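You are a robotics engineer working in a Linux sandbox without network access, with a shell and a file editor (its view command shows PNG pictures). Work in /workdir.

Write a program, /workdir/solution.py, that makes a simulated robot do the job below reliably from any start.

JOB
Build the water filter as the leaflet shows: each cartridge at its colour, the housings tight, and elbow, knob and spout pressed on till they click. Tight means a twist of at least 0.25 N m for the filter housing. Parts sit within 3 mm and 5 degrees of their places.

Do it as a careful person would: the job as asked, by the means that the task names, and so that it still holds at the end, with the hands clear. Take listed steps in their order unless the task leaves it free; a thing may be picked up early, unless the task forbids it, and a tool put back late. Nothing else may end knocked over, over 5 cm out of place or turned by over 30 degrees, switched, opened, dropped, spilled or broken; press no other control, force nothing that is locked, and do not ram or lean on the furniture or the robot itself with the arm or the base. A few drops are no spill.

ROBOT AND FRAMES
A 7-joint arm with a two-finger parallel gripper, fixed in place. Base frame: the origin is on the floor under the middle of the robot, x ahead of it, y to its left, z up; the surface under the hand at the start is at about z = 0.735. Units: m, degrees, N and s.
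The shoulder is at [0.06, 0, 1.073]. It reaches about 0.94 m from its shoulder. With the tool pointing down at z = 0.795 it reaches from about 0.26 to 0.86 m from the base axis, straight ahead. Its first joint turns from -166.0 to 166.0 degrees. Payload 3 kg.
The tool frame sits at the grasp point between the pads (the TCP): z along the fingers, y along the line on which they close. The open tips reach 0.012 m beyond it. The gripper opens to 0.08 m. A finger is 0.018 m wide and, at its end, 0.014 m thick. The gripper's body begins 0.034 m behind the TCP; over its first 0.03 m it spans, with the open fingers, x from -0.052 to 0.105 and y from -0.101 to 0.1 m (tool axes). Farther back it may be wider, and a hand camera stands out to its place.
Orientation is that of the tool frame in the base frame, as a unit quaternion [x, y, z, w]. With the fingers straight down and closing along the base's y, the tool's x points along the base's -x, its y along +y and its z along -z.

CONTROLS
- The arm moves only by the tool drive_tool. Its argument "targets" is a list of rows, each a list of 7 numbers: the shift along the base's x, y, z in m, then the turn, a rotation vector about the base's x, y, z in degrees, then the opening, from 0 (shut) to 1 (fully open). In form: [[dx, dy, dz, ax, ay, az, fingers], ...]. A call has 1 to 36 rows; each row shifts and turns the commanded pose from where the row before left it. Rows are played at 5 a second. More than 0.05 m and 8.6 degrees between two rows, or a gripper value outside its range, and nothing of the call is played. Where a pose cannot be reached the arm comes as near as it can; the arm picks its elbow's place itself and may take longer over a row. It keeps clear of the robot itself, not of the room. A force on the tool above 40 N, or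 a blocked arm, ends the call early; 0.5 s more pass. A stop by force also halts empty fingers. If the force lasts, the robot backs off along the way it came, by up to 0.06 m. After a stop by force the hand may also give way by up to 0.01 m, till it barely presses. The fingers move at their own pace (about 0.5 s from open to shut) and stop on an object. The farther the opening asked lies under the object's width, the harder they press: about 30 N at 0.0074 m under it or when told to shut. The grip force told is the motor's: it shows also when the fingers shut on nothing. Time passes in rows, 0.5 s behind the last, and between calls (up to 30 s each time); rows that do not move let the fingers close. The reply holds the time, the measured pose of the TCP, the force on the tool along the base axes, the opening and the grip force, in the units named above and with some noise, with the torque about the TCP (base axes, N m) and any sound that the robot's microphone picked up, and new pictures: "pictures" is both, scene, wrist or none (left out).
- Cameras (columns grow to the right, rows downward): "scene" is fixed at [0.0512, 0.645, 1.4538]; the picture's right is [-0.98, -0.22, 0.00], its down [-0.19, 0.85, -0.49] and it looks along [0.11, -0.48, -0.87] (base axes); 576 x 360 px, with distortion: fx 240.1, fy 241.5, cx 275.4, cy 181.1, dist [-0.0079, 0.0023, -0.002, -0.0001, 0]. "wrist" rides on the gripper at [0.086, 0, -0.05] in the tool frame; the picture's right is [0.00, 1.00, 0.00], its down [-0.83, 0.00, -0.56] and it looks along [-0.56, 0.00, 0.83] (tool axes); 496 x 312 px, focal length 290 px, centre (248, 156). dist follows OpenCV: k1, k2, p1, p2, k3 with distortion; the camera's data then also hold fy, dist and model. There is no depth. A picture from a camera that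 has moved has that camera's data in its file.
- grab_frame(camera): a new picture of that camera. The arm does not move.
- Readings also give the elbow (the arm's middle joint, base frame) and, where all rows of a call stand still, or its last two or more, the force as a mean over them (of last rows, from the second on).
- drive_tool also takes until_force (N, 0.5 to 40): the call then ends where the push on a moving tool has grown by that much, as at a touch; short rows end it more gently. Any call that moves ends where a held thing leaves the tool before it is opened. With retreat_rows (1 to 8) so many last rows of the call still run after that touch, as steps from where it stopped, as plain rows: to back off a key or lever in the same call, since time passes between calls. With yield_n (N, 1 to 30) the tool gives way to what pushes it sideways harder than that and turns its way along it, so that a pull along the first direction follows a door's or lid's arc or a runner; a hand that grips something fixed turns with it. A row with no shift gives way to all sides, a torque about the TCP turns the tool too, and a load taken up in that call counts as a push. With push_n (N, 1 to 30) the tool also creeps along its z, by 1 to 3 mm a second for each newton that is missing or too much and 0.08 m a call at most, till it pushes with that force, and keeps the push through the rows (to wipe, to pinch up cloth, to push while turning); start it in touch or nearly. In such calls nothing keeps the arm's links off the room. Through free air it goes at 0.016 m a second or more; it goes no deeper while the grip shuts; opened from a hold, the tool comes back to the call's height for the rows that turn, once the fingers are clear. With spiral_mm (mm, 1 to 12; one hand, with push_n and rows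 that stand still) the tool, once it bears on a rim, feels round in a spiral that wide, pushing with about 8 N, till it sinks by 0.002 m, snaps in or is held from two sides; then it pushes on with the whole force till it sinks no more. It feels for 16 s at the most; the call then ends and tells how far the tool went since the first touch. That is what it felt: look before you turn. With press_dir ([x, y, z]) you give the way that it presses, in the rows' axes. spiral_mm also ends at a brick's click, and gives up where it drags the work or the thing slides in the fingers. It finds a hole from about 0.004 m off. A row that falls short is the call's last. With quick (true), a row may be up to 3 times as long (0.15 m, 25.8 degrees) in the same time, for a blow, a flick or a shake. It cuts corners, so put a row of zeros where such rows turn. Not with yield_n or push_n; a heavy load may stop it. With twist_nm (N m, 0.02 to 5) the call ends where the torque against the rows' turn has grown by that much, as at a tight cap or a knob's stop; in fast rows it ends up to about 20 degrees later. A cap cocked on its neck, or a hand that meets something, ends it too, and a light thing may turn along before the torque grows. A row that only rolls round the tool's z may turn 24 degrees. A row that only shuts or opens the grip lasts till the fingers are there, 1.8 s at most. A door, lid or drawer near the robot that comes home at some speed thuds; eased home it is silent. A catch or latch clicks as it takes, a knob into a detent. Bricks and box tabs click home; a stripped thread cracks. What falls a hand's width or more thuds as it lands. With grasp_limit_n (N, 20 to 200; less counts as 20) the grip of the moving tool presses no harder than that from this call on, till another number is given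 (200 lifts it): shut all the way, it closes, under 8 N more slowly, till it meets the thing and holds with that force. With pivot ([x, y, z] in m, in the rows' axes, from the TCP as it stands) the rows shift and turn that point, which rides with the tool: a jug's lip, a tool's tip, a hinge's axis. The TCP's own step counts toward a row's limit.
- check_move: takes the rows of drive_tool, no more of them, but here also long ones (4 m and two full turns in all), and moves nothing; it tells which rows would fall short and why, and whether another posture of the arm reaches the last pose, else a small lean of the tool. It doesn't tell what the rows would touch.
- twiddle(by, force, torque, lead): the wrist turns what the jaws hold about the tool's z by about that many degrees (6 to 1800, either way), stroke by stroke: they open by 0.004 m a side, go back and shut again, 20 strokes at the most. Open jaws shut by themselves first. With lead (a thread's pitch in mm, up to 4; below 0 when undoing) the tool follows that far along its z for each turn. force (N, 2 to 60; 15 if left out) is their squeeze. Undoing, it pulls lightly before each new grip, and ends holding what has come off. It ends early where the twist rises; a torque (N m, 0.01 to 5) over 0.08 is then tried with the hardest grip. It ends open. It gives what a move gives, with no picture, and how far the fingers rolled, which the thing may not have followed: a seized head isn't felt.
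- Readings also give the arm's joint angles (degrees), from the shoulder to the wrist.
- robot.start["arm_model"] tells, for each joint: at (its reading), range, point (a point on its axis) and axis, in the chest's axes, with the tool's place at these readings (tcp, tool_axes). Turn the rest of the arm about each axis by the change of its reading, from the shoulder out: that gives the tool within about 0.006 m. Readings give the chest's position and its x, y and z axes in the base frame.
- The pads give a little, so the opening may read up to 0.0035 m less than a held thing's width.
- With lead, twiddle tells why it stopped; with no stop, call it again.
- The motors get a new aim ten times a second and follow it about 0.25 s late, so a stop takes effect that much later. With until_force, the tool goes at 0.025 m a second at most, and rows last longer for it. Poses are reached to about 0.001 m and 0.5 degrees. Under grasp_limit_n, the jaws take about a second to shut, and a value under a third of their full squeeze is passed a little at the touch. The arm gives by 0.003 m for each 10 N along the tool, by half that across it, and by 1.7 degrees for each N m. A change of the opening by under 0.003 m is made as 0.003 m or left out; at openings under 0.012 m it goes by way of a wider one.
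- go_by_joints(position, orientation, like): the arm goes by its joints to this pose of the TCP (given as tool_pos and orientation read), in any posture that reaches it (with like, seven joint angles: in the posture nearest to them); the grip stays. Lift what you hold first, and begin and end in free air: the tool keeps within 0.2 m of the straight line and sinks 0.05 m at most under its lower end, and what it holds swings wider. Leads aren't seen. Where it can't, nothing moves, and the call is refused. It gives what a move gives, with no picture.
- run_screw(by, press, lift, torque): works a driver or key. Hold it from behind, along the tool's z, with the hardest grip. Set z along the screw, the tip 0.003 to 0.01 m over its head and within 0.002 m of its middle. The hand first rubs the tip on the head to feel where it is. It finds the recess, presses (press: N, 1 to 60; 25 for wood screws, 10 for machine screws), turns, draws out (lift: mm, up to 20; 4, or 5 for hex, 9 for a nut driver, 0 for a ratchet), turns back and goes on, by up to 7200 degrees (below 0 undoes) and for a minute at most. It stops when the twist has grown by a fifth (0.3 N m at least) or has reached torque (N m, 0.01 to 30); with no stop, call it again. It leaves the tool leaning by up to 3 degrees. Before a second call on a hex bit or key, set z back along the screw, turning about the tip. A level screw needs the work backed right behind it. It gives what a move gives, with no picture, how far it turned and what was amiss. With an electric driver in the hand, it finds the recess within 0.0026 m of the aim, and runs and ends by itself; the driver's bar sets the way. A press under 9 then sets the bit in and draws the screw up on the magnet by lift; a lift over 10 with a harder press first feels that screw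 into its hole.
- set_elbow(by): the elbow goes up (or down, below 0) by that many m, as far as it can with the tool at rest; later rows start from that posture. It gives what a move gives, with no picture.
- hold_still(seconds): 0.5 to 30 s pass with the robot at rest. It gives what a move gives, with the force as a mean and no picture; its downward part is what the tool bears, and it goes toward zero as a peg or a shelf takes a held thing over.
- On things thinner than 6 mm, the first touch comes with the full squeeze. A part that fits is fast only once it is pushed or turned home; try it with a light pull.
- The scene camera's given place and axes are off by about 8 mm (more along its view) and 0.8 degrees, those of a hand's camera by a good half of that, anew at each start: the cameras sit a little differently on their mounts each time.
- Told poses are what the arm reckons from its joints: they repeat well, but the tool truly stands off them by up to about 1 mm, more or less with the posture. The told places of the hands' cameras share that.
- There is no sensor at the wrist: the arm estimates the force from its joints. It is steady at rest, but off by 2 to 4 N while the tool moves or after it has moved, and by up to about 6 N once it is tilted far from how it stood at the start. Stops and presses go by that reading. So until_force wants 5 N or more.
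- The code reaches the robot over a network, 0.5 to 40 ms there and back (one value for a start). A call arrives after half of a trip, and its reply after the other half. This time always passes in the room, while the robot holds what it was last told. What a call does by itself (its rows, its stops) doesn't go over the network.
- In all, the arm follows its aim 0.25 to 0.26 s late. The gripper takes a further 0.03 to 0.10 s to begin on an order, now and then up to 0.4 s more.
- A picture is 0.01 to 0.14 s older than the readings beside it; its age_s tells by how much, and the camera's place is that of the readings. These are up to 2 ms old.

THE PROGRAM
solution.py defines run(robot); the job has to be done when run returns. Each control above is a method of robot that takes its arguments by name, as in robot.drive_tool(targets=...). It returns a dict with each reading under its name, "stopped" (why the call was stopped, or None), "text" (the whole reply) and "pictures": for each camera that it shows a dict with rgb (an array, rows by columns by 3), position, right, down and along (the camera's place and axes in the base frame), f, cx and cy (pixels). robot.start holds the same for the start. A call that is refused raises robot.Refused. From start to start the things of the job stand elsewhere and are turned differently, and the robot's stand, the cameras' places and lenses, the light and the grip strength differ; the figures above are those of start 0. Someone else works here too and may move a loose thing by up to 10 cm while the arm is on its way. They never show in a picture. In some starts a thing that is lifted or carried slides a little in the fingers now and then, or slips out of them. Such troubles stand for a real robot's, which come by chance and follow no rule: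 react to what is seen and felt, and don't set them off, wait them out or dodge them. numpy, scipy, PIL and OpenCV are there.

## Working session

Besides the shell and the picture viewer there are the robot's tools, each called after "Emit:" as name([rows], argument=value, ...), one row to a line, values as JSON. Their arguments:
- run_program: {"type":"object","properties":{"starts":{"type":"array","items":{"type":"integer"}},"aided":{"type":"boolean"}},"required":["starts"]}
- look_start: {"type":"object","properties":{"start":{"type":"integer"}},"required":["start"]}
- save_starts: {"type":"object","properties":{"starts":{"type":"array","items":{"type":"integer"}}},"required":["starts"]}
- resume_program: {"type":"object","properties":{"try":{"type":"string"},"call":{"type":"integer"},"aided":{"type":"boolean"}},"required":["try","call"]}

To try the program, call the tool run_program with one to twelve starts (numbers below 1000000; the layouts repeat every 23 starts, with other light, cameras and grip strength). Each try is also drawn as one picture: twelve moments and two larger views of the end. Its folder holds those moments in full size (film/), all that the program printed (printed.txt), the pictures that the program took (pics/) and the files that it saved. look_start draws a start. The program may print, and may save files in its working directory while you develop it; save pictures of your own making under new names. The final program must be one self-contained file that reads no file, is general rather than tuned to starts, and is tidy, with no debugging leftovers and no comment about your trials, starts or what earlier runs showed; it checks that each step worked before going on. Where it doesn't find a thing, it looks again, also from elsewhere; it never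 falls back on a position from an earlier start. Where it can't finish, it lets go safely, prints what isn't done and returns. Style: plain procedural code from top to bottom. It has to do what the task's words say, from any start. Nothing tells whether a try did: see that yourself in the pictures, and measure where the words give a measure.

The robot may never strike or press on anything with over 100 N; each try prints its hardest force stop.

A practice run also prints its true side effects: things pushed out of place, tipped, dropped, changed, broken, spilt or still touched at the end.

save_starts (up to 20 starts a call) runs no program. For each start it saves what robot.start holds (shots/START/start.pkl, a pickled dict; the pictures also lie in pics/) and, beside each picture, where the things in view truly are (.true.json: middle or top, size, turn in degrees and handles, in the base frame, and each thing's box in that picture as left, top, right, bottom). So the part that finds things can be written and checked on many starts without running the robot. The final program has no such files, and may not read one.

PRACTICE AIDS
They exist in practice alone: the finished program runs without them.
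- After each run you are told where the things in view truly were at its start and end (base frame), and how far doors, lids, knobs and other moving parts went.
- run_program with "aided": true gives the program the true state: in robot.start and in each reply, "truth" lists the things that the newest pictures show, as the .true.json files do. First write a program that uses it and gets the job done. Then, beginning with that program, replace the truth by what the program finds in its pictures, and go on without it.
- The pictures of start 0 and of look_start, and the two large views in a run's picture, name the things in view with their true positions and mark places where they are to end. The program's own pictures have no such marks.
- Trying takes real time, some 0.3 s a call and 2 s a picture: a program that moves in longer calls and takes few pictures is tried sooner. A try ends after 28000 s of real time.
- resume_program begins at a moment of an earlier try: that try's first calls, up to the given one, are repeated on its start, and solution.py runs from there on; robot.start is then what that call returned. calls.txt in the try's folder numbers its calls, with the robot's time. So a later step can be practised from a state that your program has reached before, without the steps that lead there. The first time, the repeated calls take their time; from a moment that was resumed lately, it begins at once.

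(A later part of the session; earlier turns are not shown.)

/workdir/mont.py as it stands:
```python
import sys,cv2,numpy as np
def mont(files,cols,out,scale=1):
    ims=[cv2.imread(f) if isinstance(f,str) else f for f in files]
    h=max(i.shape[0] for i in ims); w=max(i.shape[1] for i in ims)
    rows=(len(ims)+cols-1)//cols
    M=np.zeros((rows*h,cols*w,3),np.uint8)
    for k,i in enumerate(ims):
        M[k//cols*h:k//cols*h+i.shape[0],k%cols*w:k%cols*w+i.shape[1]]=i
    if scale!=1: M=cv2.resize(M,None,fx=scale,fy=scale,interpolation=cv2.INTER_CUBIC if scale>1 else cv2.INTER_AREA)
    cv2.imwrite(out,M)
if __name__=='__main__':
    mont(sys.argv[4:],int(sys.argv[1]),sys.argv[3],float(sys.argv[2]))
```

View /workdir/v/a.png

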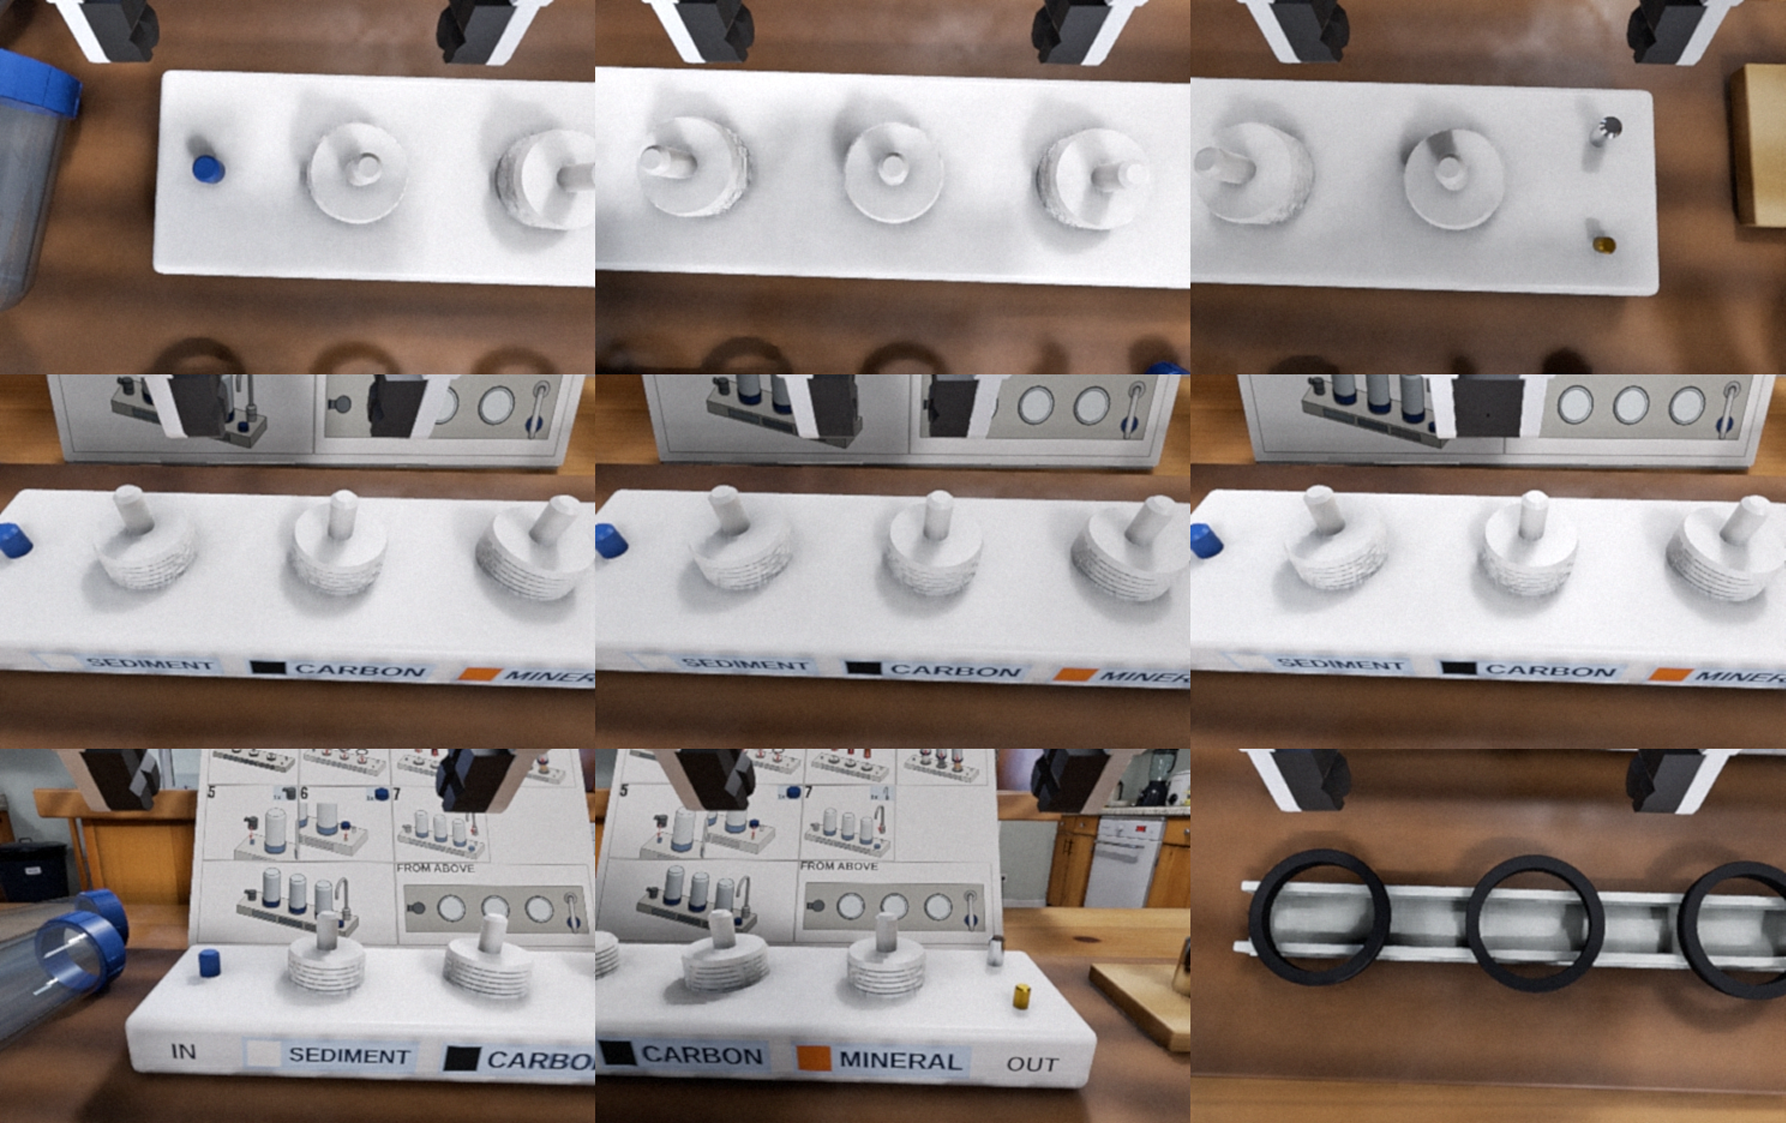

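View /workdir/v/b.png

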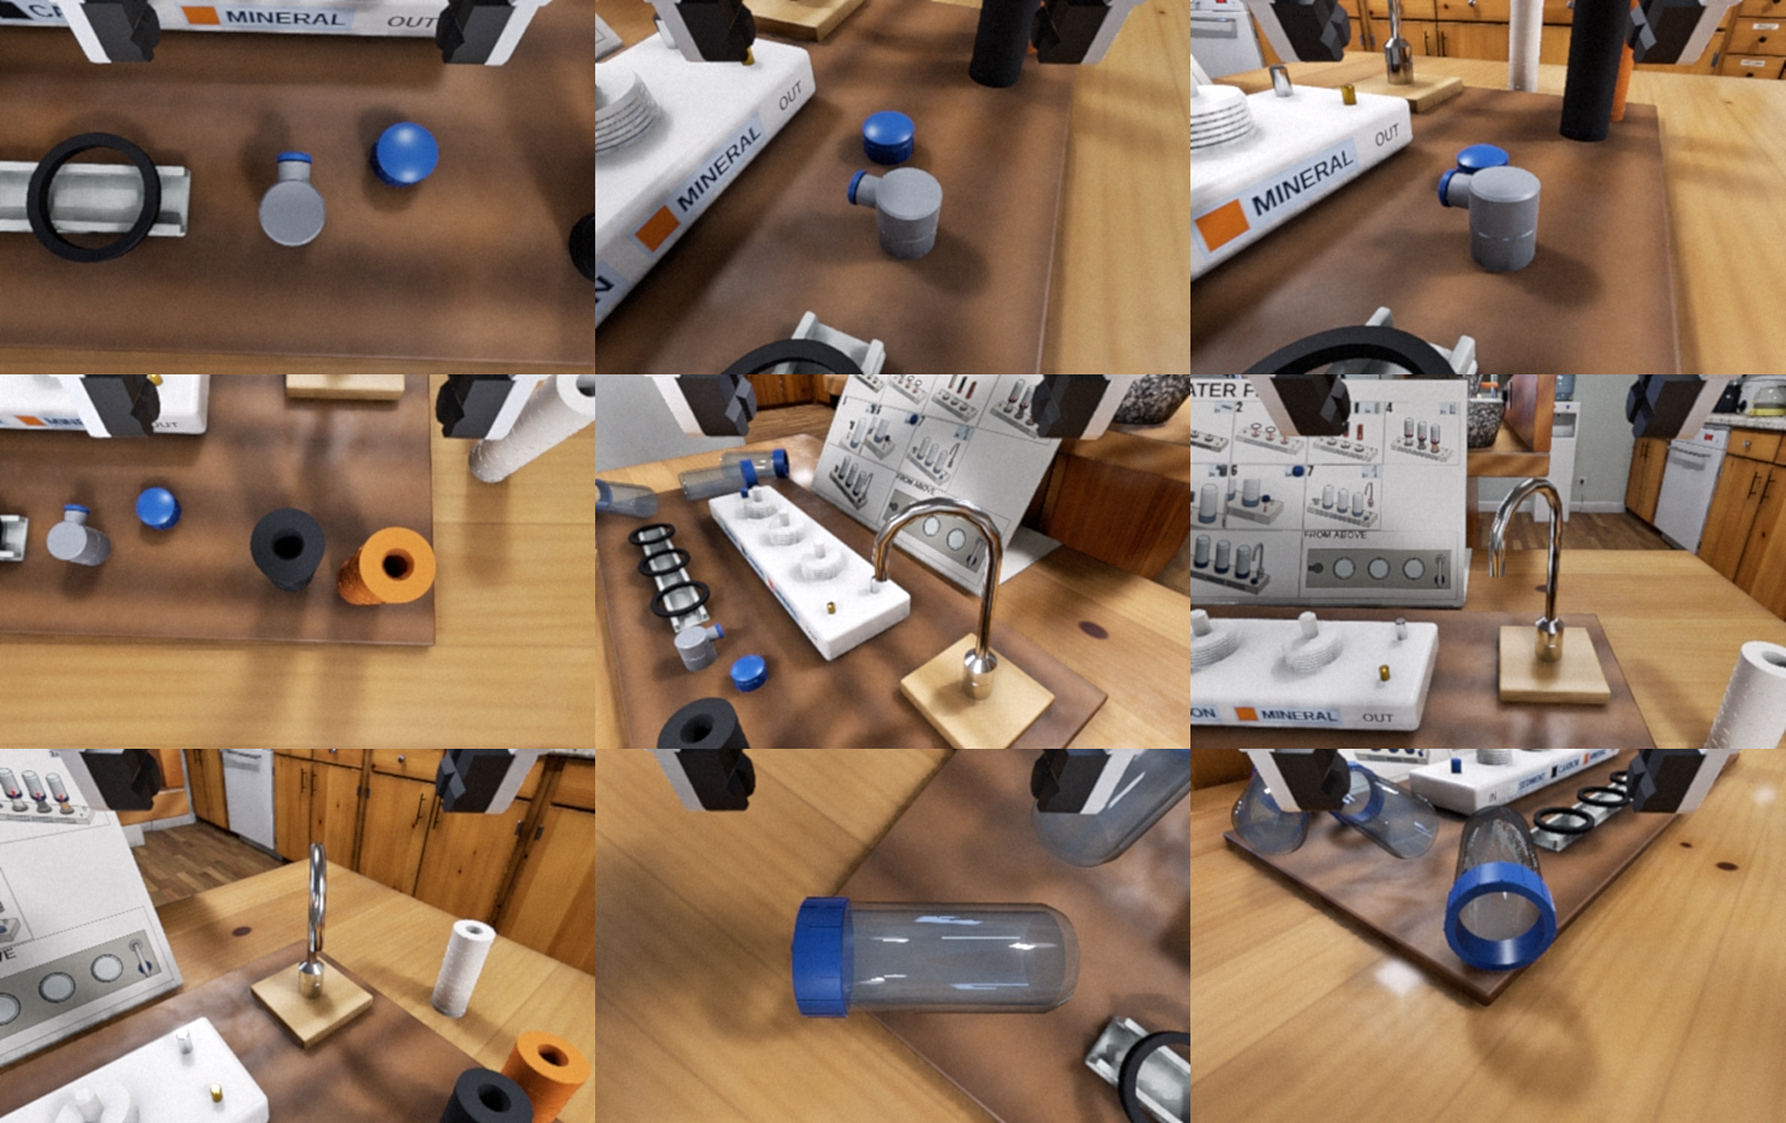

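```bash
cd /workdir; cat > ba.py <<'E'
import numpy as np,cv2,pickle,sys
from scipy.spatial.transform import Rotation as Rot
from scipy.optimize import least_squares
def cam_of(pic,x):
    A=np.array([pic['right'],pic['down'],pic['along']]).T
    A=Rot.from_matrix(A).as_matrix()
    return np.array(pic['position'])+A@x[:3], A@Rot.from_rotvec(x[3:6]).as_matrix()
def matches(pics):
    sift=cv2.SIFT_create(contrastThreshold=0.02)
    F=[]
    for p in pics:
        g=cv2.cvtColor(p['rgb'],cv2.COLOR_RGB2GRAY); m=np.full(g.shape,255,np.uint8); m[255:]=0
        k,d=sift.detectAndCompute(g,m); F.append((np.array([q.pt for q in k]),d))
    out=[]
    bf=cv2.BFMatcher()
    for i in range(len(pics)):
        for j in range(i):
            if np.linalg.norm(pics[i]['position']-pics[j]['position'])<0.02: continue
            for a,b in bf.knnMatch(F[i][1],F[j][1],k=2):
                if a.distance<0.7*b.distance: out.append((i,j,*F[i][0][a.queryIdx],*F[j][0][a.trainIdx]))
    return np.array(out)
def resid(x,pics,M):
    C=[cam_of(p,x) for p in pics]; P=np.array([c[0] for c in C]); A=np.array([c[1] for c in C])
    i,j=M[:,0].astype(int),M[:,1].astype(int); f=290.4*(1+(x[6] if len(x)>6 else 0))
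    c=np.array([248,156])+OFF
    ray=lambda k,uv: np.einsum('nij,nj->ni',A[k],np.c_[(uv-c)/f,np.ones(len(uv))])
    a,b=ray(i,M[:,2:4]),ray(j,M[:,4:6]); t=P[j]-P[i]
    e=np.sum(np.cross(a,b)*t,1)
    return f*e/np.sqrt(np.sum(np.cross(b,t)**2,1)+np.sum(np.cross(a,t)**2,1))
OFF=-0.5
if __name__=='__main__':
    L=pickle.load(open(sys.argv[1],'rb')); pics=[l['pictures']['wrist'] for l in L]
    M=matches(pics); print(len(M))
    for n in (6,7):
        x=np.zeros(n); K=M[np.abs(resid(x,pics,M))<15]
        for sc in (3,1,0.4):
            s=least_squares(resid,x,args=(pics,K),loss='cauchy',f_scale=sc,x_scale=0.001); x=s.x
        r=resid(x,pics,K); J=s.jac
        print(np.round(x[:3]*1000,2),np.round(np.degrees(x[3:6]),3),x[6:],np.median(np.abs(r)),(np.abs(r)<1).sum(),np.sqrt(np.diag(np.linalg.inv(J.T@J)))*0.4*1000)
        if n==6: np.save('he.npy',x)
E
python3 ba.py runs/005_start3/log.pkl
```

```text
8912
[-0.59 -3.44  2.7 ] [-0.395 -0.015 -0.33 ] [] 0.39771283178382866 3365 [0.09068875 0.10173347 0.0627451  0.30051591 0.23054454 0.19817082]
[-0.51 -3.43  2.86] [-0.393 -0.027 -0.327] [-0.00062228] 0.3945878780571219 3366 [0.10546877 0.10300654 0.15670328 0.30328683 0.27013639 0.20127662
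 0.5741305 ]
```

```bash
cd /workdir; cat > ortho.py <<'E'
import numpy as np,cv2,pickle
from ba import cam_of
def plane(pic,x,o,u,v,ur,vr,s=4000,grid=0.01):
    P,A=cam_of(pic,x)
    U,V=np.meshgrid(np.arange(ur[0],ur[1],1/s),np.arange(vr[1],vr[0],-1/s))
    X=np.array(o)+U[...,None]*np.array(u)+V[...,None]*np.array(v)
    c=(X-P)@A
    im=cv2.remap(pic['rgb'][:,:,::-1].copy(),(c[...,0]/c[...,2]*pic['f']+247.5).astype('f4'),(c[...,1]/c[...,2]*pic['f']+155.5).astype('f4'),cv2.INTER_CUBIC)
    for a in np.arange(np.ceil(ur[0]/grid),ur[1]/grid):
        k=int(round((a*grid-ur[0])*s))
        for b in np.arange(np.ceil(vr[0]/grid),vr[1]/grid):
            l=int(round((vr[1]-b*grid)*s)); cv2.drawMarker(im,(k,l),(0,255,0) if a and b else (0,0,255),cv2.MARKER_CROSS,5)
        if a%2==0: cv2.putText(im,str(int(round(a*grid*1000))),(k-10,12),0,0.4,(255,0,255))
    for b in np.arange(np.ceil(vr[0]/grid),vr[1]/grid):
        cv2.putText(im,str(int(round(b*grid*1000))),(0,int(round((vr[1]-b*grid)*s))+4),0,0.4,(255,0,255))
    return im
E
python3 - <<'E'
from ortho import *
L=pickle.load(open('runs/005_start3/log.pkl','rb')); pics=[l['pictures']['wrist'] for l in L]; x=np.load('he.npy')
a=np.radians(-91.3); u=[np.cos(a),np.sin(a),0]; v=[-np.sin(a),np.cos(a),0]; o=np.array([0.701,-0.117,0.747])
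r1=np.hstack([plane(pics[11],x,o+[0,0,.03],u,v,(-.2,0),(-.06,.06)),plane(pics[15],x,o+[0,0,.03],u,v,(0,.2),(-.06,.06))])
r2=np.hstack([plane(pics[20],x,o,u,[0,0,1],(-.2,0),(0,.09)),plane(pics[21],x,o,u,[0,0,1],(0,.2),(0,.09))])
cv2.imwrite('v/a.png',np.vstack([r1,r2]))
E
```

```text
(no output)
```

View /workdir/v/a.png

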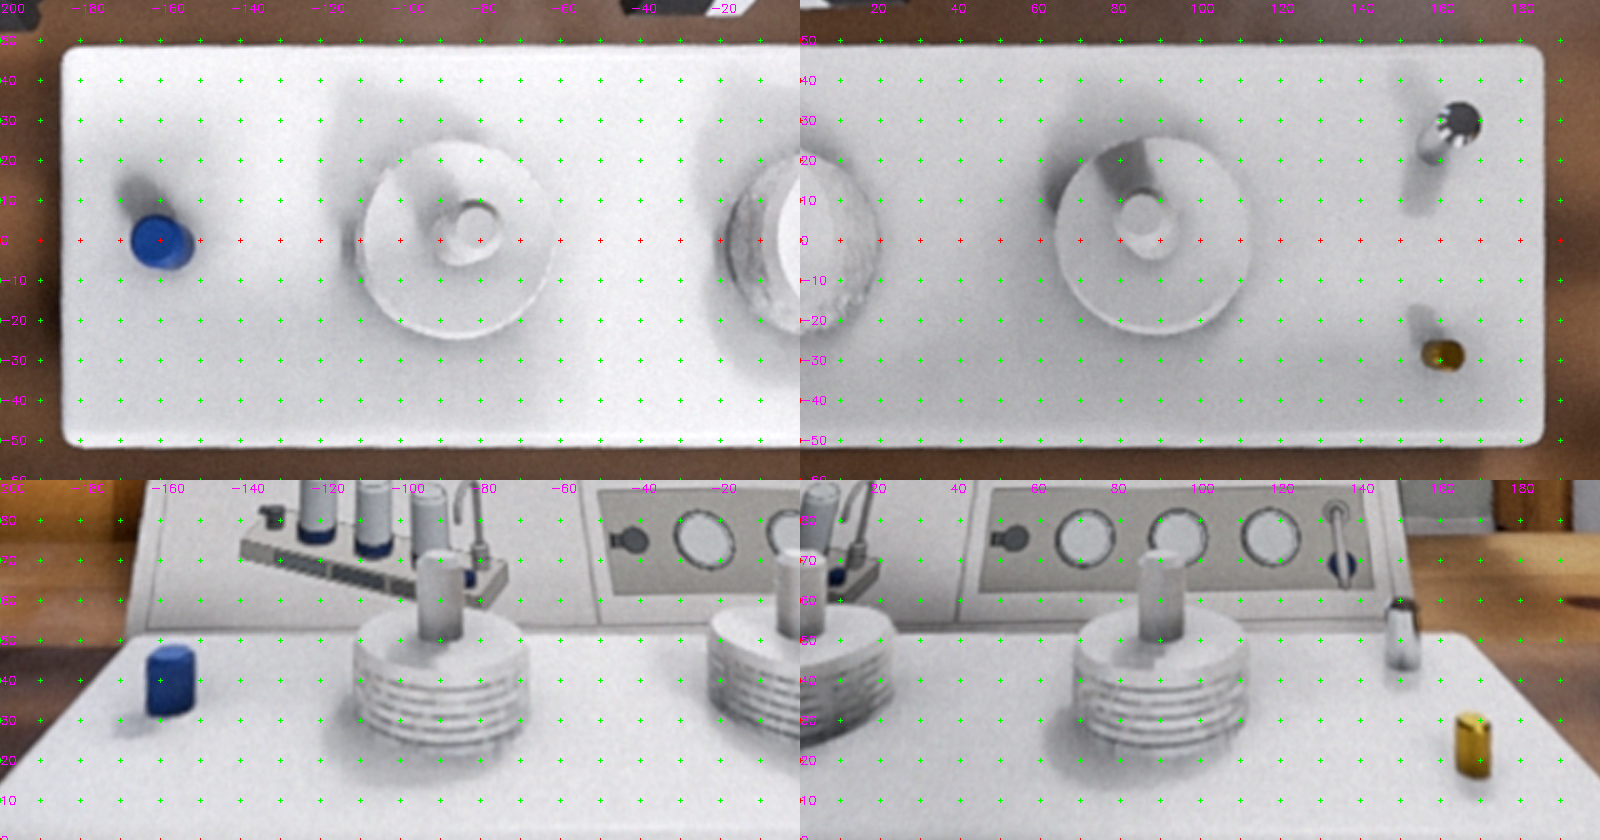

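```bash
cd /workdir; cat > geo.py <<'E'
# offline geometry measurement: parametric tubes fitted to edges in many views
import numpy as np,cv2,pickle
from scipy.spatial.transform import Rotation as Rot
from scipy.optimize import least_squares
from scipy.ndimage import map_coordinates
from ba import cam_of
def unit(v): return v/np.linalg.norm(v,axis=-1,keepdims=True)
def span(o,d,a,b,r):
    L=np.linalg.norm(b-a); u=(b-a)/L; oa=o-a
    ou,du=oa@u,d@u; op=oa-ou*u; dp=d-du[:,None]*u
    A=np.sum(dp*dp,1)+1e-12; B=dp@op; D=B*B-A*(op@op-r*r)
    s=np.sqrt(np.maximum(D,0)); t0=np.where(D>0,(-B-s)/A,np.inf); t1=np.where(D>0,(-B+s)/A,-np.inf)
    du=np.where(np.abs(du)<1e-9,1e-9,du); s0,s1=(2e-4-ou)/du,(L-2e-4-ou)/du
    return t0,t1,np.minimum(s0,s1),np.maximum(s0,s1)
def first_hit(tubes,boxes,o,d):
    t=np.full(len(d),np.inf)
    for a,b,r,ri,_ in tubes:
        t0,t1,s0,s1=span(o,d,a,b,r-2e-4); lo,hi=np.maximum(t0,s0),np.minimum(t1,s1)
        if ri:
            i0,i1,_,_=span(o,d,a,b,ri+2e-4); lo=np.where((i0<=lo)&(i1>lo),i1,lo)
        t=np.minimum(t,np.where(lo<hi,lo,np.inf))
    for c,h in boxes:
        dd=np.where(np.abs(d)<1e-9,1e-9,d); s0,s1=(c-h-o)/dd,(c+h-o)/dd
        lo,hi=np.minimum(s0,s1).max(1),np.maximum(s0,s1).min(1); t=np.minimum(t,np.where(lo<hi,lo,np.inf))
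    return t
def edges(tubes,o):
    X,Tn=[],[]
    for a,b,r,ri,fl in tubes:
        u=unit(b-a); w=o-a; w=w-(w@u)*u; dist=np.linalg.norm(w); e1=w/dist; e2=np.cross(u,e1)
        if 's' in fl:
            c=min(r/dist,1); s=np.linspace(0.1,0.9,40 if 'L' in fl else 3 if 'S' in fl else 10)[:,None]
            for sg in (1,-1): X.append(a+s*(b-a)+r*(c*e1+sg*np.sqrt(1-c*c)*e2)); Tn.append(np.tile(u,(len(s),1)))
        th=np.linspace(0,2*np.pi,32,endpoint=False)[:,None]
        for key,c,rr in (('a',a,r),('b',b,r),('A',a,ri),('B',b,ri)):
            if key in fl: X.append(c+rr*(np.cos(th)*e1+np.sin(th)*e2)); Tn.append(-np.sin(th)*e1+np.cos(th)*e2)
    return np.vstack(X),np.vstack(Tn)
def proj(cam,X):
    c=(X-cam[0])@cam[1]; return c[:,:2]/c[:,2:]*290.4+[247.5,155.5]
def measure(img,p,n,w,gam):
    s=np.arange(-w-1,w+1.01,0.25); q=p[:,None]+s[None,:,None]*n[:,None]
    pr=np.stack([map_coordinates(img[...,k],[q[...,1],q[...,0]],order=3,prefilter=False,mode='nearest') for k in range(3)],-1)
    g=np.linalg.norm(pr[:,4:]-pr[:,:-4],axis=2); s=s[2:-2]
    k=np.argmax((g*np.exp(-.5*(s/w)**2))[:,1:-1],1)+1; i=np.arange(len(p))
    for _ in range(4): k=np.clip(k+(g[i,k+1]>g[i,k])*1-(g[i,k-1]>g[i,k])*1,1,len(s)-2)
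    a,b,c=g[i,k-1],g[i,k],g[i,k+1]; d=s[k]+0.25*np.clip(0.5*(a-c)/(a-2*b+c-1e-9),-1,1)
    return d,b*(np.abs(d)<w)
def fit(model,par,free,pics,cams,gam=1.0,ws=(5,3,2,1.5),out=None,zoom=3,thr=0.02,fingers=255):
    par=dict(par); imgs=[(p['rgb']/255.)**gam for p in pics]
    def geom(par):
        tubes,boxes=model(par); tubes=[(np.array(a,float)/1000,np.array(b,float)/1000,r/1000,ri/1000,f) for a,b,r,ri,f in tubes]
        return tubes,[(np.array(c)/1000,np.array(h)/1000) for c,h in boxes],Rot.from_euler('zyz',[par.get('spin',0),par.get('tilt',0),par.get('yaw',0)],degrees=True).as_matrix(),np.array([par['x'],par['y'],par['z']])/1000
    for w in ws:
        tubes,boxes,R,t=geom(par); obs=[]
        for img,cam in zip(imgs,cams):
            o=(cam[0]-t)@R; X,Tn=edges(tubes,o); vis=first_hit(tubes,boxes,o,X-o)>0.998
            p=proj(cam,X@R.T+t); tt=unit(proj(cam,(X+1e-4*Tn)@R.T+t)-p); n=tt[:,::-1]*[1,-1]
            vis&=(p[:,0]>4)&(p[:,0]<491)&(p[:,1]>4)&(p[:,1]<fingers)&((X@R.T+t-cam[0])@cam[1][:,2]>0.02)
            idx=np.nonzero(vis)[0]
            if len(idx)==0: obs.append(None); continue
            d,g=measure(img,p[idx],n[idx],w,gam); ok=g>thr
            obs.append((idx[ok],p[idx][ok]+d[ok,None]*n[idx][ok],n[idx][ok],np.minimum(g[ok]/0.08,1)))
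        def res(v):
            q=dict(par,**dict(zip(free,v))); tubes,boxes,R,t=geom(q); r=[]
            for ob,cam in zip(obs,cams):
                if ob is None: continue
                X,_=edges(tubes,(cam[0]-t)@R); r.append(np.sum((proj(cam,X[ob[0]]@R.T+t)-ob[1])*ob[2],1)*ob[3])
            return np.concatenate(r+[0.02*(v-np.array([par[k] for k in free]))])
        s=least_squares(res,np.array([par[k] for k in free],float),loss='cauchy',f_scale=w/4,diff_step=None,max_nfev=15)
        par.update(zip(free,s.x))
    print(' '.join(f'{k}={par[k]:.2f}' for k in free),'| med',np.round(np.median(np.abs(s.fun)),3),len(s.fun))
    if out:
        from mont import mont
        tubes,boxes,R,t=geom(par); ims=[]
        for pic,cam in list(zip(pics,cams))[:6]:
            o=(cam[0]-t)@R; X,Tn=edges(tubes,o); p=proj(cam,X@R.T+t)[first_hit(tubes,boxes,o,X-o)>0.998]
            im=cv2.resize(pic['rgb'][:,:,::-1],None,fx=zoom,fy=zoom,interpolation=cv2.INTER_CUBIC)
            for q in (p+.5)*zoom-.5: cv2.circle(im,tuple(np.round(q*8).astype(int)),8,(0,255,0),-1,cv2.LINE_AA,3)
            lo=np.clip(((p.min(0)-8)*zoom).astype(int),0,None); hi=((p.max(0)+8)*zoom).astype(int)
            ims.append(cv2.rotate(im[lo[1]:hi[1],lo[0]:hi[0]].copy(),cv2.ROTATE_180))
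        mont(ims,3,out)
    return par
E
cat > geo1.py <<'E'
from geo import *
L=pickle.load(open('runs/005_start3/log.pkl','rb')); pics=[l['pictures']['wrist'] for l in L]; x=np.load('he.npy'); cams=[cam_of(p,x) for p in pics]
def base(p):
    T=[]; r=p['rho']; hx,hy=p['hx']-r,p['hy']-r; z0,z1=r,p['h']-r
    for s in (1,-1):
        for z in (z0,z1): T+=[((-hx,s*hy,z),(hx,s*hy,z),r,0,'sL'),((s*hx,-hy,z),(s*hx,hy,z),r,0,'s')]
    for k in (-1,0,1):
        T+=[((k*p['bx'],0,p['h']),(k*p['bx'],0,p['bz']),p['br'],0,'b'),((k*p['bx'],0,p['bz']),(k*p['bx'],0,p['pz']),p['pr'],0,'sb')]
    for n in 'iks': T.append(((p[n+'x'],p[n+'y'],p['h']),(p[n+'x'],p[n+'y'],p[n+'z']),p[n+'r'],0,'sab'))
    return T,[((0,0,p['h']/2),(p['hx']-.32*r,p['hy']-.32*r,p['h']/2-.32*r)),((0,0,p['h']/2),(hx,hy,p['h']/2-.1)),((0,0,p['h']/2),(hx,p['hy']-.1,p['h']/2-r)),((0,0,p['h']/2),(p['hx']-.1,hy,p['h']/2-r))]
par=dict(x=701,y=-117,z=747,yaw=-91.3,hx=185,hy=50,h=32,rho=4,bx=90,bz=52,br=21.5,pz=72,pr=5.7,ix=-158,iy=0,iz=45,ir=6,kx=158,ky=-26,kz=43,kr=4,sx=158,sy=25,sz=48,sr=5)
I=[20,21,1,6,9,12]+[0,2,3,4,5,7,8,10,11,13,14,15,16,17]
for gam in (1,2.2):
    q=fit(base,par,[k for k in par],[pics[i] for i in I],[cams[i] for i in I],gam,ws=(3,2,1.5,1.5))
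E
time python3 geo1.py
```

```text
x=699.75 y=-117.31 z=749.94 yaw=-91.23 hx=185.49 hy=50.54 h=31.25 rho=5.94 bx=90.01 bz=48.96 br=20.65 pz=66.75 pr=5.74 ix=-157.12 iy=0.08 iz=42.79 ir=5.90 kx=157.00 ky=-27.17 kz=40.79 kr=3.53 sx=156.98 sy=23.90 sz=47.68 sr=4.84 | med 0.262 7168
x=699.74 y=-117.31 z=750.30 yaw=-91.22 hx=185.20 hy=50.28 h=30.68 rho=5.60 bx=90.01 bz=48.58 br=20.60 pz=66.43 pr=5.75 ix=-157.11 iy=0.12 iz=42.65 ir=6.09 kx=157.02 ky=-27.12 kz=40.52 kr=3.72 sx=157.06 sy=23.97 sz=47.16 sr=4.92 | med 0.275 7472
real	0m39.731s
user	0m45.735s
sys	0m0.177s
```

```bash
cd /workdir; cat > geo2.py <<'E'
from geo import *
from mont import mont
L=pickle.load(open('runs/005_start3/log.pkl','rb')); pics=[l['pictures']['wrist'] for l in L]; x=np.load('he.npy'); cams=[cam_of(p,x) for p in pics]
def go(name,model,par,fixed,I,ws=(5,3,2,1.5),zoom=3):
    for gam in (2.2,1):
        print(name,gam,end=' '); fit(model,par,[k for k in par if k not in fixed],[pics[i] for i in I],[cams[i] for i in I],gam,ws=ws,out=f'v/g_{name}.png',zoom=zoom,thr=0.02 if gam==1 else 0.005)
go('seal',lambda p:([((0,0,0),(0,0,p['h']),p['ro'],p['ri'],'abAB')],[]),dict(x=567,y=-44,z=759,h=6,ro=27.5,ri=22.5),[],[22,0,1,2,3,4,5,6,7,9,10,28],zoom=2)
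go('cart',lambda p:([((0,0,0),(0,0,p['h']),p['ro'],p['ri'],'sabB')],[]),dict(x=543,y=-366,z=747,h=98,ro=16.5,ri=6.5),[],[26,28,30,24,25,27],zoom=2)
go('knob',lambda p:([((0,0,0),(0,0,p['h1']),p['r1'],0,'sa'),((0,0,p['h1']),(0,0,p['h']),p['r2'],0,'sab')],[]),dict(x=586,y=-269,z=747,h1=11,h=16,r1=12.5,r2=13.5),[],[23,24,25,26,28,0,1,2,3,4,5,6,7])
go('elbow',lambda p:([((0,0,0),(0,0,p['h']),p['r'],0,'sab'),((-10,0,p['oz']),(-p['o1'],0,p['oz']),p['or'],0,'s'),((-p['o1'],0,p['oz']),(-p['o2'],0,p['oz']),p['or2'],0,'Ssab')],[]),dict(x=557,y=-219,z=747,yaw=179,h=31,r=13,oz=22,o1=21,o2=24,**{'or':6,'or2':7}),[],[23,24,25,26,28,0,1,2,3,4,5,6,7])
go('housing',lambda p:([((0,0,-61),(0,0,p['hc']-61),p['rc'],p['ri'],'sabA'),((0,0,p['hc']-61),(0,0,p['h1']-61),p['rb'],0,'s'),((0,0,p['h']-62),(0,0,p['h']-61),p['rt'],0,'b')],[]),dict(x=547,y=180,z=774,yaw=-53,tilt=91,hc=20,rc=27.5,ri=22,h1=112,rb=25,h=122,rt=18),[],[31,32,33],ws=(8,5,3,2),zoom=1.5)
def spout(p):
    T=[((0,0,0),(0,0,p['h1']),p['r1'],0,'sab'),((0,0,p['h1']+8),(0,0,p['h2']),p['r'],0,'sL')]
    a=np.radians(np.linspace(0,180,10)); P=[(0,-p['R']*(1-np.cos(t)),p['h2']+p['R']*np.sin(t)) for t in a]
    T+=[(P[i],P[i+1],p['r'],0,'sS') for i in range(9)]+[(P[-1],(0,-2*p['R'],p['h2']-p['dn']),p['r'],0,'sb')]
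    return T,[]
go('spout',spout,dict(x=720,y=-403,z=759,yaw=-131,spin=0,h1=25,r1=12.5,h2=131,R=35,r=5,dn=20),['spin'],[28,29,30,27],ws=(10,8,5,3,2),zoom=1.5)
ims=[cv2.imread(f'v/g_{n}.png') for n in ('knob','elbow','housing','spout')]
W=max(i.shape[1] for i in ims); cv2.imwrite('v/a.png',np.vstack([np.pad(i,((0,0),(0,W-i.shape[1]),(0,0))) for i in ims]))
E
time python3 geo2.py
```

```text
seal 2.2 x=566.47 y=-44.40 z=759.86 h=2.37 ro=28.92 ri=21.99 | med 0.226 913
seal 1 x=566.46 y=-44.32 z=760.26 h=0.95 ro=28.71 ri=22.23 | med 0.345 1008
cart 2.2 x=543.18 y=-366.99 z=747.05 h=97.33 ro=17.50 ri=7.71 | med 0.071 252
cart 1 x=543.19 y=-367.03 z=747.42 h=97.05 ro=17.37 ri=7.53 | med 0.175 252
knob 2.2 x=585.50 y=-270.09 z=742.42 h1=20.17 h=20.21 r1=10.06 r2=13.41 | med 0.251 963
knob 1 x=585.50 y=-270.07 z=746.89 h1=15.71 h=15.71 r1=13.01 r2=13.71 | med 0.267 1064
elbow 2.2 x=557.29 y=-219.53 z=746.69 yaw=179.28 h=31.15 r=12.71 oz=24.19 o1=20.20 o2=20.20 or=6.25 or2=6.06 | med 0.304 1329
elbow 1 x=557.46 y=-219.35 z=747.16 yaw=179.33 h=30.44 r=13.04 oz=23.55 o1=20.22 o2=23.89 or=6.55 or2=6.93 | med 0.35 1389
housing 2.2 x=546.65 y=179.05 z=773.65 yaw=-52.94 tilt=90.44 hc=19.30 rc=28.84 ri=22.94 h1=121.88 rb=26.85 h=120.50 rt=21.93 | med 0.246 270
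housing 1 x=546.69 y=178.92 z=773.67 yaw=-52.86 tilt=90.39 hc=19.18 rc=28.83 ri=23.11 h1=118.10 rb=26.79 h=120.40 rt=21.22 | med 0.345 282
spout 2.2 x=718.06 y=-404.63 z=760.85 yaw=-131.11 h1=31.83 r1=6.81 h2=129.63 R=35.47 r=3.67 dn=18.07 | med 0.589 779
spout 1 x=718.86 y=-404.37 z=761.32 yaw=-130.56 h1=30.89 r1=7.41 h2=128.70 R=35.69 r=3.49 dn=17.39 | med 0.641 788
real	0m12.195s
user	0m15.185s
sys	0m0.308s
```

View /workdir/v/a.png

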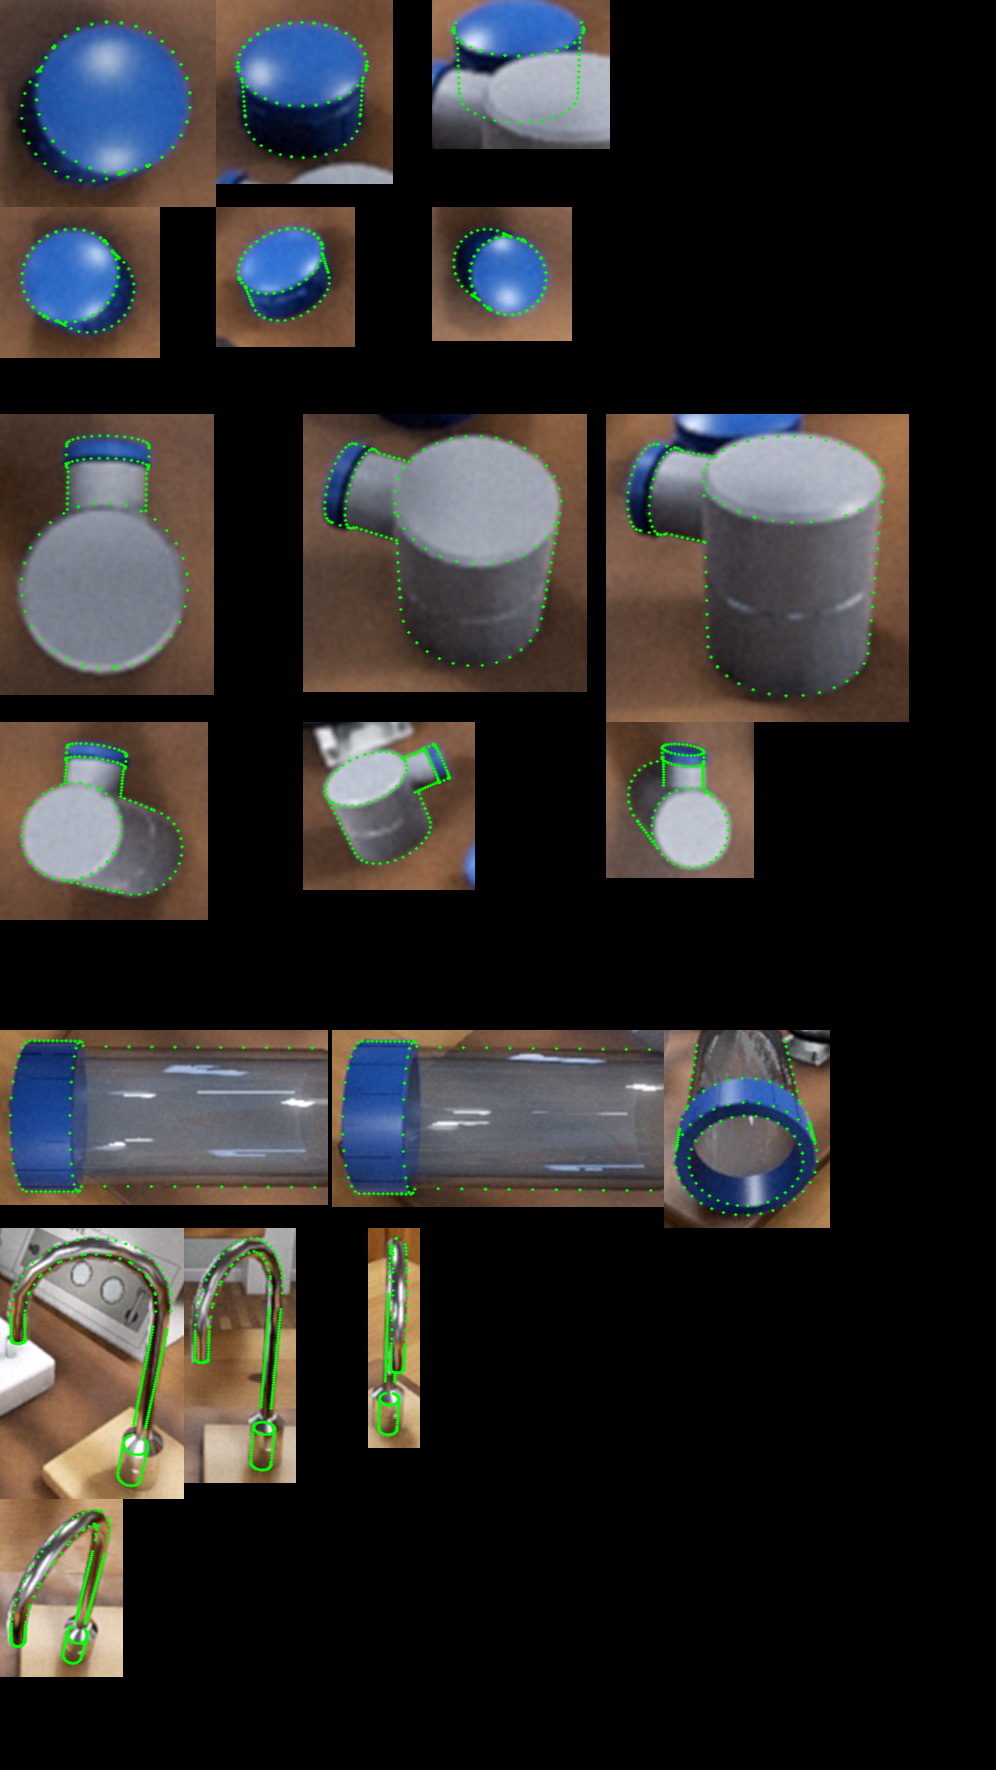

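```bash
cd /workdir; python3 - <<'E'
from ortho import *
L=pickle.load(open('runs/005_start3/log.pkl','rb')); pics=[l['pictures']['wrist'] for l in L]; x=np.load('he.npy')
a=np.radians(-131-90); u=[np.cos(a),np.sin(a),0]; o=np.array([0.719,-0.4045,0.759])
ims=[plane(pics[i],x,o,u,[0,0,1],(-.03,.09),(-0.02,.19),s=3500) for i in (28,29)]
ims.append(plane(pics[27],x,o,[0,-1,0],[1,0,0],(-.06,.06),(-0.105,.105),s=3500))
h=min(i.shape[0] for i in ims)
cv2.imwrite('v/a.png',np.hstack([i[:h] for i in ims]))
E
cat > lib0.py <<'E'
import numpy as np, cv2, time, pickle
from scipy.spatial.transform import Rotation as Rot
np.set_printoptions(precision=4,suppress=True)
def pose(r):
    return np.array(r['tool_pos'],float), Rot.from_quat(r['orientation']).as_matrix()
def Rz(d): return Rot.from_euler('z',d,degrees=True).as_matrix()
def Ry(d): return Rot.from_euler('y',d,degrees=True).as_matrix()
def Rx(d): return Rot.from_euler('x',d,degrees=True).as_matrix()
DOWN=np.diag([-1.,1,-1]); Z=np.array([0,0,1.])
class S: pass
LOG=[]
def init(robot):
    S.robot=robot; S.r=robot.start; S.g=min(1,S.r['gripper_width']/0.08)
def drive(rows,**kw):
    S.r=S.robot.drive_tool(targets=[list(map(float,r)) for r in rows],**kw); return S.r
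def show(tag=''):
    r=S.r; skip=('stopped','text','t','tool_pos','orientation','contact_force','mean force','torque','gripper_width','gripper_force','joint angles','elbow',"joints allow a turn about the tool's z of",'chest position','chest axes','truth','pictures')
    print(tag,r['t'],r['tool_pos'],'F',r.get('mean force',r['contact_force']),'T',r['torque'],'w',r['gripper_width'],r['gripper_force'],r['stopped'] or '',{k:v for k,v in r.items() if k not in skip} or '')
def move(p,R=None,g=None,step=0.045,ang=8.0,fine=False,**kw):
    p0,R0=pose(S.r); R=R0 if R is None else R
    if g is not None: S.g=g
    d=np.array(p)-p0; rv=Rot.from_matrix(R@R0.T).as_rotvec(degrees=True)
    n=int(max(1,np.ceil(np.linalg.norm(d)/step),np.ceil(np.linalg.norm(rv)/ang)))
    rows=[list(d/n)+list(rv/n)+[S.g] for _ in range(n)]
    for i in range(0,len(rows),36):
        drive(rows[i:i+36],**kw)
        if S.r['stopped']: break
    if fine: move(p,R)
    return S.r
def still(n=2,g=None,**kw):
    if g is not None: S.g=g
    return drive([[0,0,0,0,0,0,S.g]]*n,**kw)
def pic(*names):
    r=still(1,pictures='both'); LOG.append(r)
    for t in r.get('truth',[]):
        if any(n in t['name'] for n in names): print('   ',len(LOG)-1,t['name'],t['centre'],t['yaw'],t['tilt'],t['foot_top_z'])
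def save(): pickle.dump(LOG,open('log.pkl','wb'))
CAMP=np.array([0.086,0,-0.05]); CAMA=np.array([-0.5628,0,0.8266])
def look(target,dist,yaw,pitch,*names):
    R=Rz(yaw)@Ry(pitch-55.75)@DOWN
    move(np.array(target)-dist*(R@CAMA)-R@CAMP,R); pic(*names)
BASE=np.array([0.69975,-0.1173,0.747]); BR=Rz(-91.23)
def onbase(x,y,z): return BASE+BR@np.array([x,y,z])
E
cat lib0.py > solution.py; cat >> solution.py <<'E'
def run(robot):
    init(robot)
    R=Rz(90)@DOWN
    move([0.55,-0.05,0.95],R)
    for k,(y,x,w) in enumerate([(0.0436,0.5684,0.052),(-0.0444,0.5665,0.046),(-0.1324,0.5646,0.0)]):
        move([x,y,0.80],R,0.07/0.08,fine=True)
        move([x,y,0.769],R,step=0.01); show('at seal')
        if w:
          for ww in np.arange(0.060,w-1e-4,-0.004 if k==0 else -0.0035): still(3,ww/0.08); show(f'{ww:.4f}')
        else:
            still(1,0,grasp_limit_n=20); show('limit'); still(4); show()
        pic()
        move([x,y,0.85],R,step=0.02); show('lifted'); pic('seal')
        b=onbase(0.09*(k-1),0,0)
        R2=Rz(0)@DOWN
        move(b+Z*0.105,R2,fine=True); pic('seal')
        move(b+Z*0.066,R2,step=0.01,fine=True); show('over'); pic()
        move(b+Z*0.047,R2,step=0.003,until_force=8); show('down'); pic('seal')
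        still(3,0.064/0.08); move(b+Z*0.12,R2); pic('seal')
        move([x,y,0.87],R)
    save()
E
```

```text
(no output)
```

Emit:
run_program(starts=[3], aided=true)

```text
start 3: the program ran to its end; ended at 86 s after 65 calls; force stops 2, the hardest at 44 N; side effects: filter rest tipped; picture: runs/006_start3/film.png
truly, at the start (base frame, m): filter base middle [0.701, -0.117, 0.783], turned -91.0 degrees; housing seal middle [0.57, 0.044, 0.762], turned -91.0 degrees; sediment cartridge middle [0.634, -0.526, 0.784], turned 36.0 degrees; housing seal middle [0.568, -0.044, 0.762], turned -91.0 degrees; carbon cartridge middle [0.544, -0.366, 0.796], turned 71.0 degrees; housing seal middle [0.566, -0.132, 0.762], turned -91.0 degrees; mineral cartridge middle [0.535, -0.417, 0.796], turned 94.0 degrees; filter housing middle [0.782, 0.199, 0.774], turned 145.0 degrees; filter housing middle [0.698, 0.153, 0.774], turned 169.0 degrees; filter housing middle [0.548, 0.18, 0.774], turned -53.0 degrees; spout middle [0.698, -0.384, 0.845], turned -131.0 degrees; tap knob middle [0.587, -0.269, 0.756], turned 5.0 degrees; inlet elbow middle [0.564, -0.219, 0.763], turned 179.0 degrees; seal rest middle [0.568, -0.044, 0.753], turned -91.0 degrees; walnut pastry board middle [0.661, -0.116, 0.741], turned -91.0 degrees
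truly, at the end (base frame, m): filter base middle [0.701, -0.117, 0.783], turned -91.0 degrees; housing seal middle [0.846, -0.239, 0.757], turned -177.0 degrees; sediment cartridge middle [0.634, -0.526, 0.784], turned 36.0 degrees; housing seal middle [0.759, -0.235, 0.796], turned -178.0 degrees; carbon cartridge middle [0.544, -0.366, 0.796], turned 71.0 degrees; housing seal middle [0.685, -0.25, 0.808], turned -174.0 degrees; mineral cartridge middle [0.535, -0.417, 0.796], turned 94.0 degrees; filter housing middle [0.698, 0.153, 0.774], turned 169.0 degrees; filter housing middle [0.548, 0.18, 0.774], turned -53.0 degrees; spout middle [0.695, -0.381, 0.844], turned -132.0 degrees; tap knob middle [0.587, -0.269, 0.756], turned 5.0 degrees; inlet elbow middle [0.564, -0.219, 0.763], turned 179.0 degrees; walnut pastry board middle [0.661, -0.116, 0.741], turned -91.0 degrees; seal rest middle [0.755, -0.225, 0.794], turned -177.0 degrees; spout stand middle [0.725, -0.407, 0.762], turned -91.0 degrees; leaflet middle [0.958, -0.111, 0.868], turned -87.0 degrees
]
    10 housing seal [0.567, -0.045, 0.762] -90.0 0 [0.759, 0.765]
    10 housing seal [0.566, -0.132, 0.762] -91.0 0 [0.759, 0.765]
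    10 seal rest [0.567, -0.044, 0.753] -91.0 0 [0.747, 0.759]
    11 housing seal [0.567, 0.043, 0.762] -90.0 0 [0.759, 0.765]
    11 housing seal [0.567, -0.045, 0.762] -90.0 0 [0.759, 0.765]
    11 housing seal [0.566, -0.132, 0.762] -91.0 0 [0.759, 0.765]
    11 seal rest [0.567, -0.044, 0.753] -91.0 0 [0.747, 0.759]
at seal 63.1 [0.5642, -0.1325, 0.7686] F [-0.7, 0.7, -0.4] T [-0.13, -0.15, -0.25] w 0.0698 0.0  
limit 65.6 [0.5641, -0.1326, 0.7691] F [-1.05, 0.94, 0.44] T [-0.19, -0.23, -0.22] w 0.0295 15.7  
 66.9 [0.5641, -0.1326, 0.7691] F [-0.94, 0.95, 0.41] T [-0.16, -0.24, -0.24] w 0.0295 16.2  
lifted 69.2 [0.5649, -0.1326, 0.8494] F [-0.6, 0.8, -0.4] T [-0.11, -0.13, -0.12] w 0.0295 16.2  
    13 housing seal [0.565, 0.043, 0.843] -89.0 0 [0.839, 0.846]
    13 housing seal [0.566, -0.045, 0.843] -89.0 0 [0.84, 0.846]
    13 housing seal [0.565, -0.132, 0.843] -91.0 0 [0.84, 0.846]
    13 seal rest [0.566, -0.044, 0.834] -91.0 0 [0.827, 0.84]
    14 housing seal [0.698, -0.208, 0.844] 178.0 1 [0.841, 0.848]
    14 seal rest [0.786, -0.209, 0.836] 180.0 1 [0.829, 0.842]
over 77.0 [0.7014, -0.2078, 0.8356] F [-1.5, -0.9, 1.1] T [0.02, -0.22, -0.13] w 0.0298 17.1 stopped in row 1: the force on the tool passed its limit at 44 N (the readings are from after the stop); the commanded pose is now the measured one {'stops so far': '2, the hardest at 44 N', 'stopped in row 1': 'the force on the tool passed its limit at 44 N (the readings are from after the stop); the commanded pose is now the measured one'}
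down 78.9 [0.7018, -0.208, 0.8356] F [-2.5, 0.6, 2.0] T [0.0, -0.08, -0.03] w 0.0298 16.0 stopped in row 3: the force on the tool changed by as much as was asked; the commanded pose now lies on the row's line, as far along as the tool got {'stops so far': '2, the hardest at 44 N', 'stopped in row 3': "the force on the tool changed by as much as was asked; the commanded pose now lies on the row's line, as far along as the tool got"}
    16 housing seal [0.701, -0.208, 0.834] 179.0 1 [0.83, 0.838]
    16 seal rest [0.79, -0.208, 0.827] -180.0 1 [0.818, 0.836]
    17 housing seal [0.846, -0.239, 0.757] -177.0 46 [0.728, 0.786]
    17 housing seal [0.759, -0.235, 0.796] -178.0 41 [0.769, 0.824]
    17 housing seal [0.685, -0.25, 0.808] -174.0 65 [0.776, 0.84]
    17 seal rest [0.755, -0.225, 0.794] -177.0 41 [0.736, 0.851]
```

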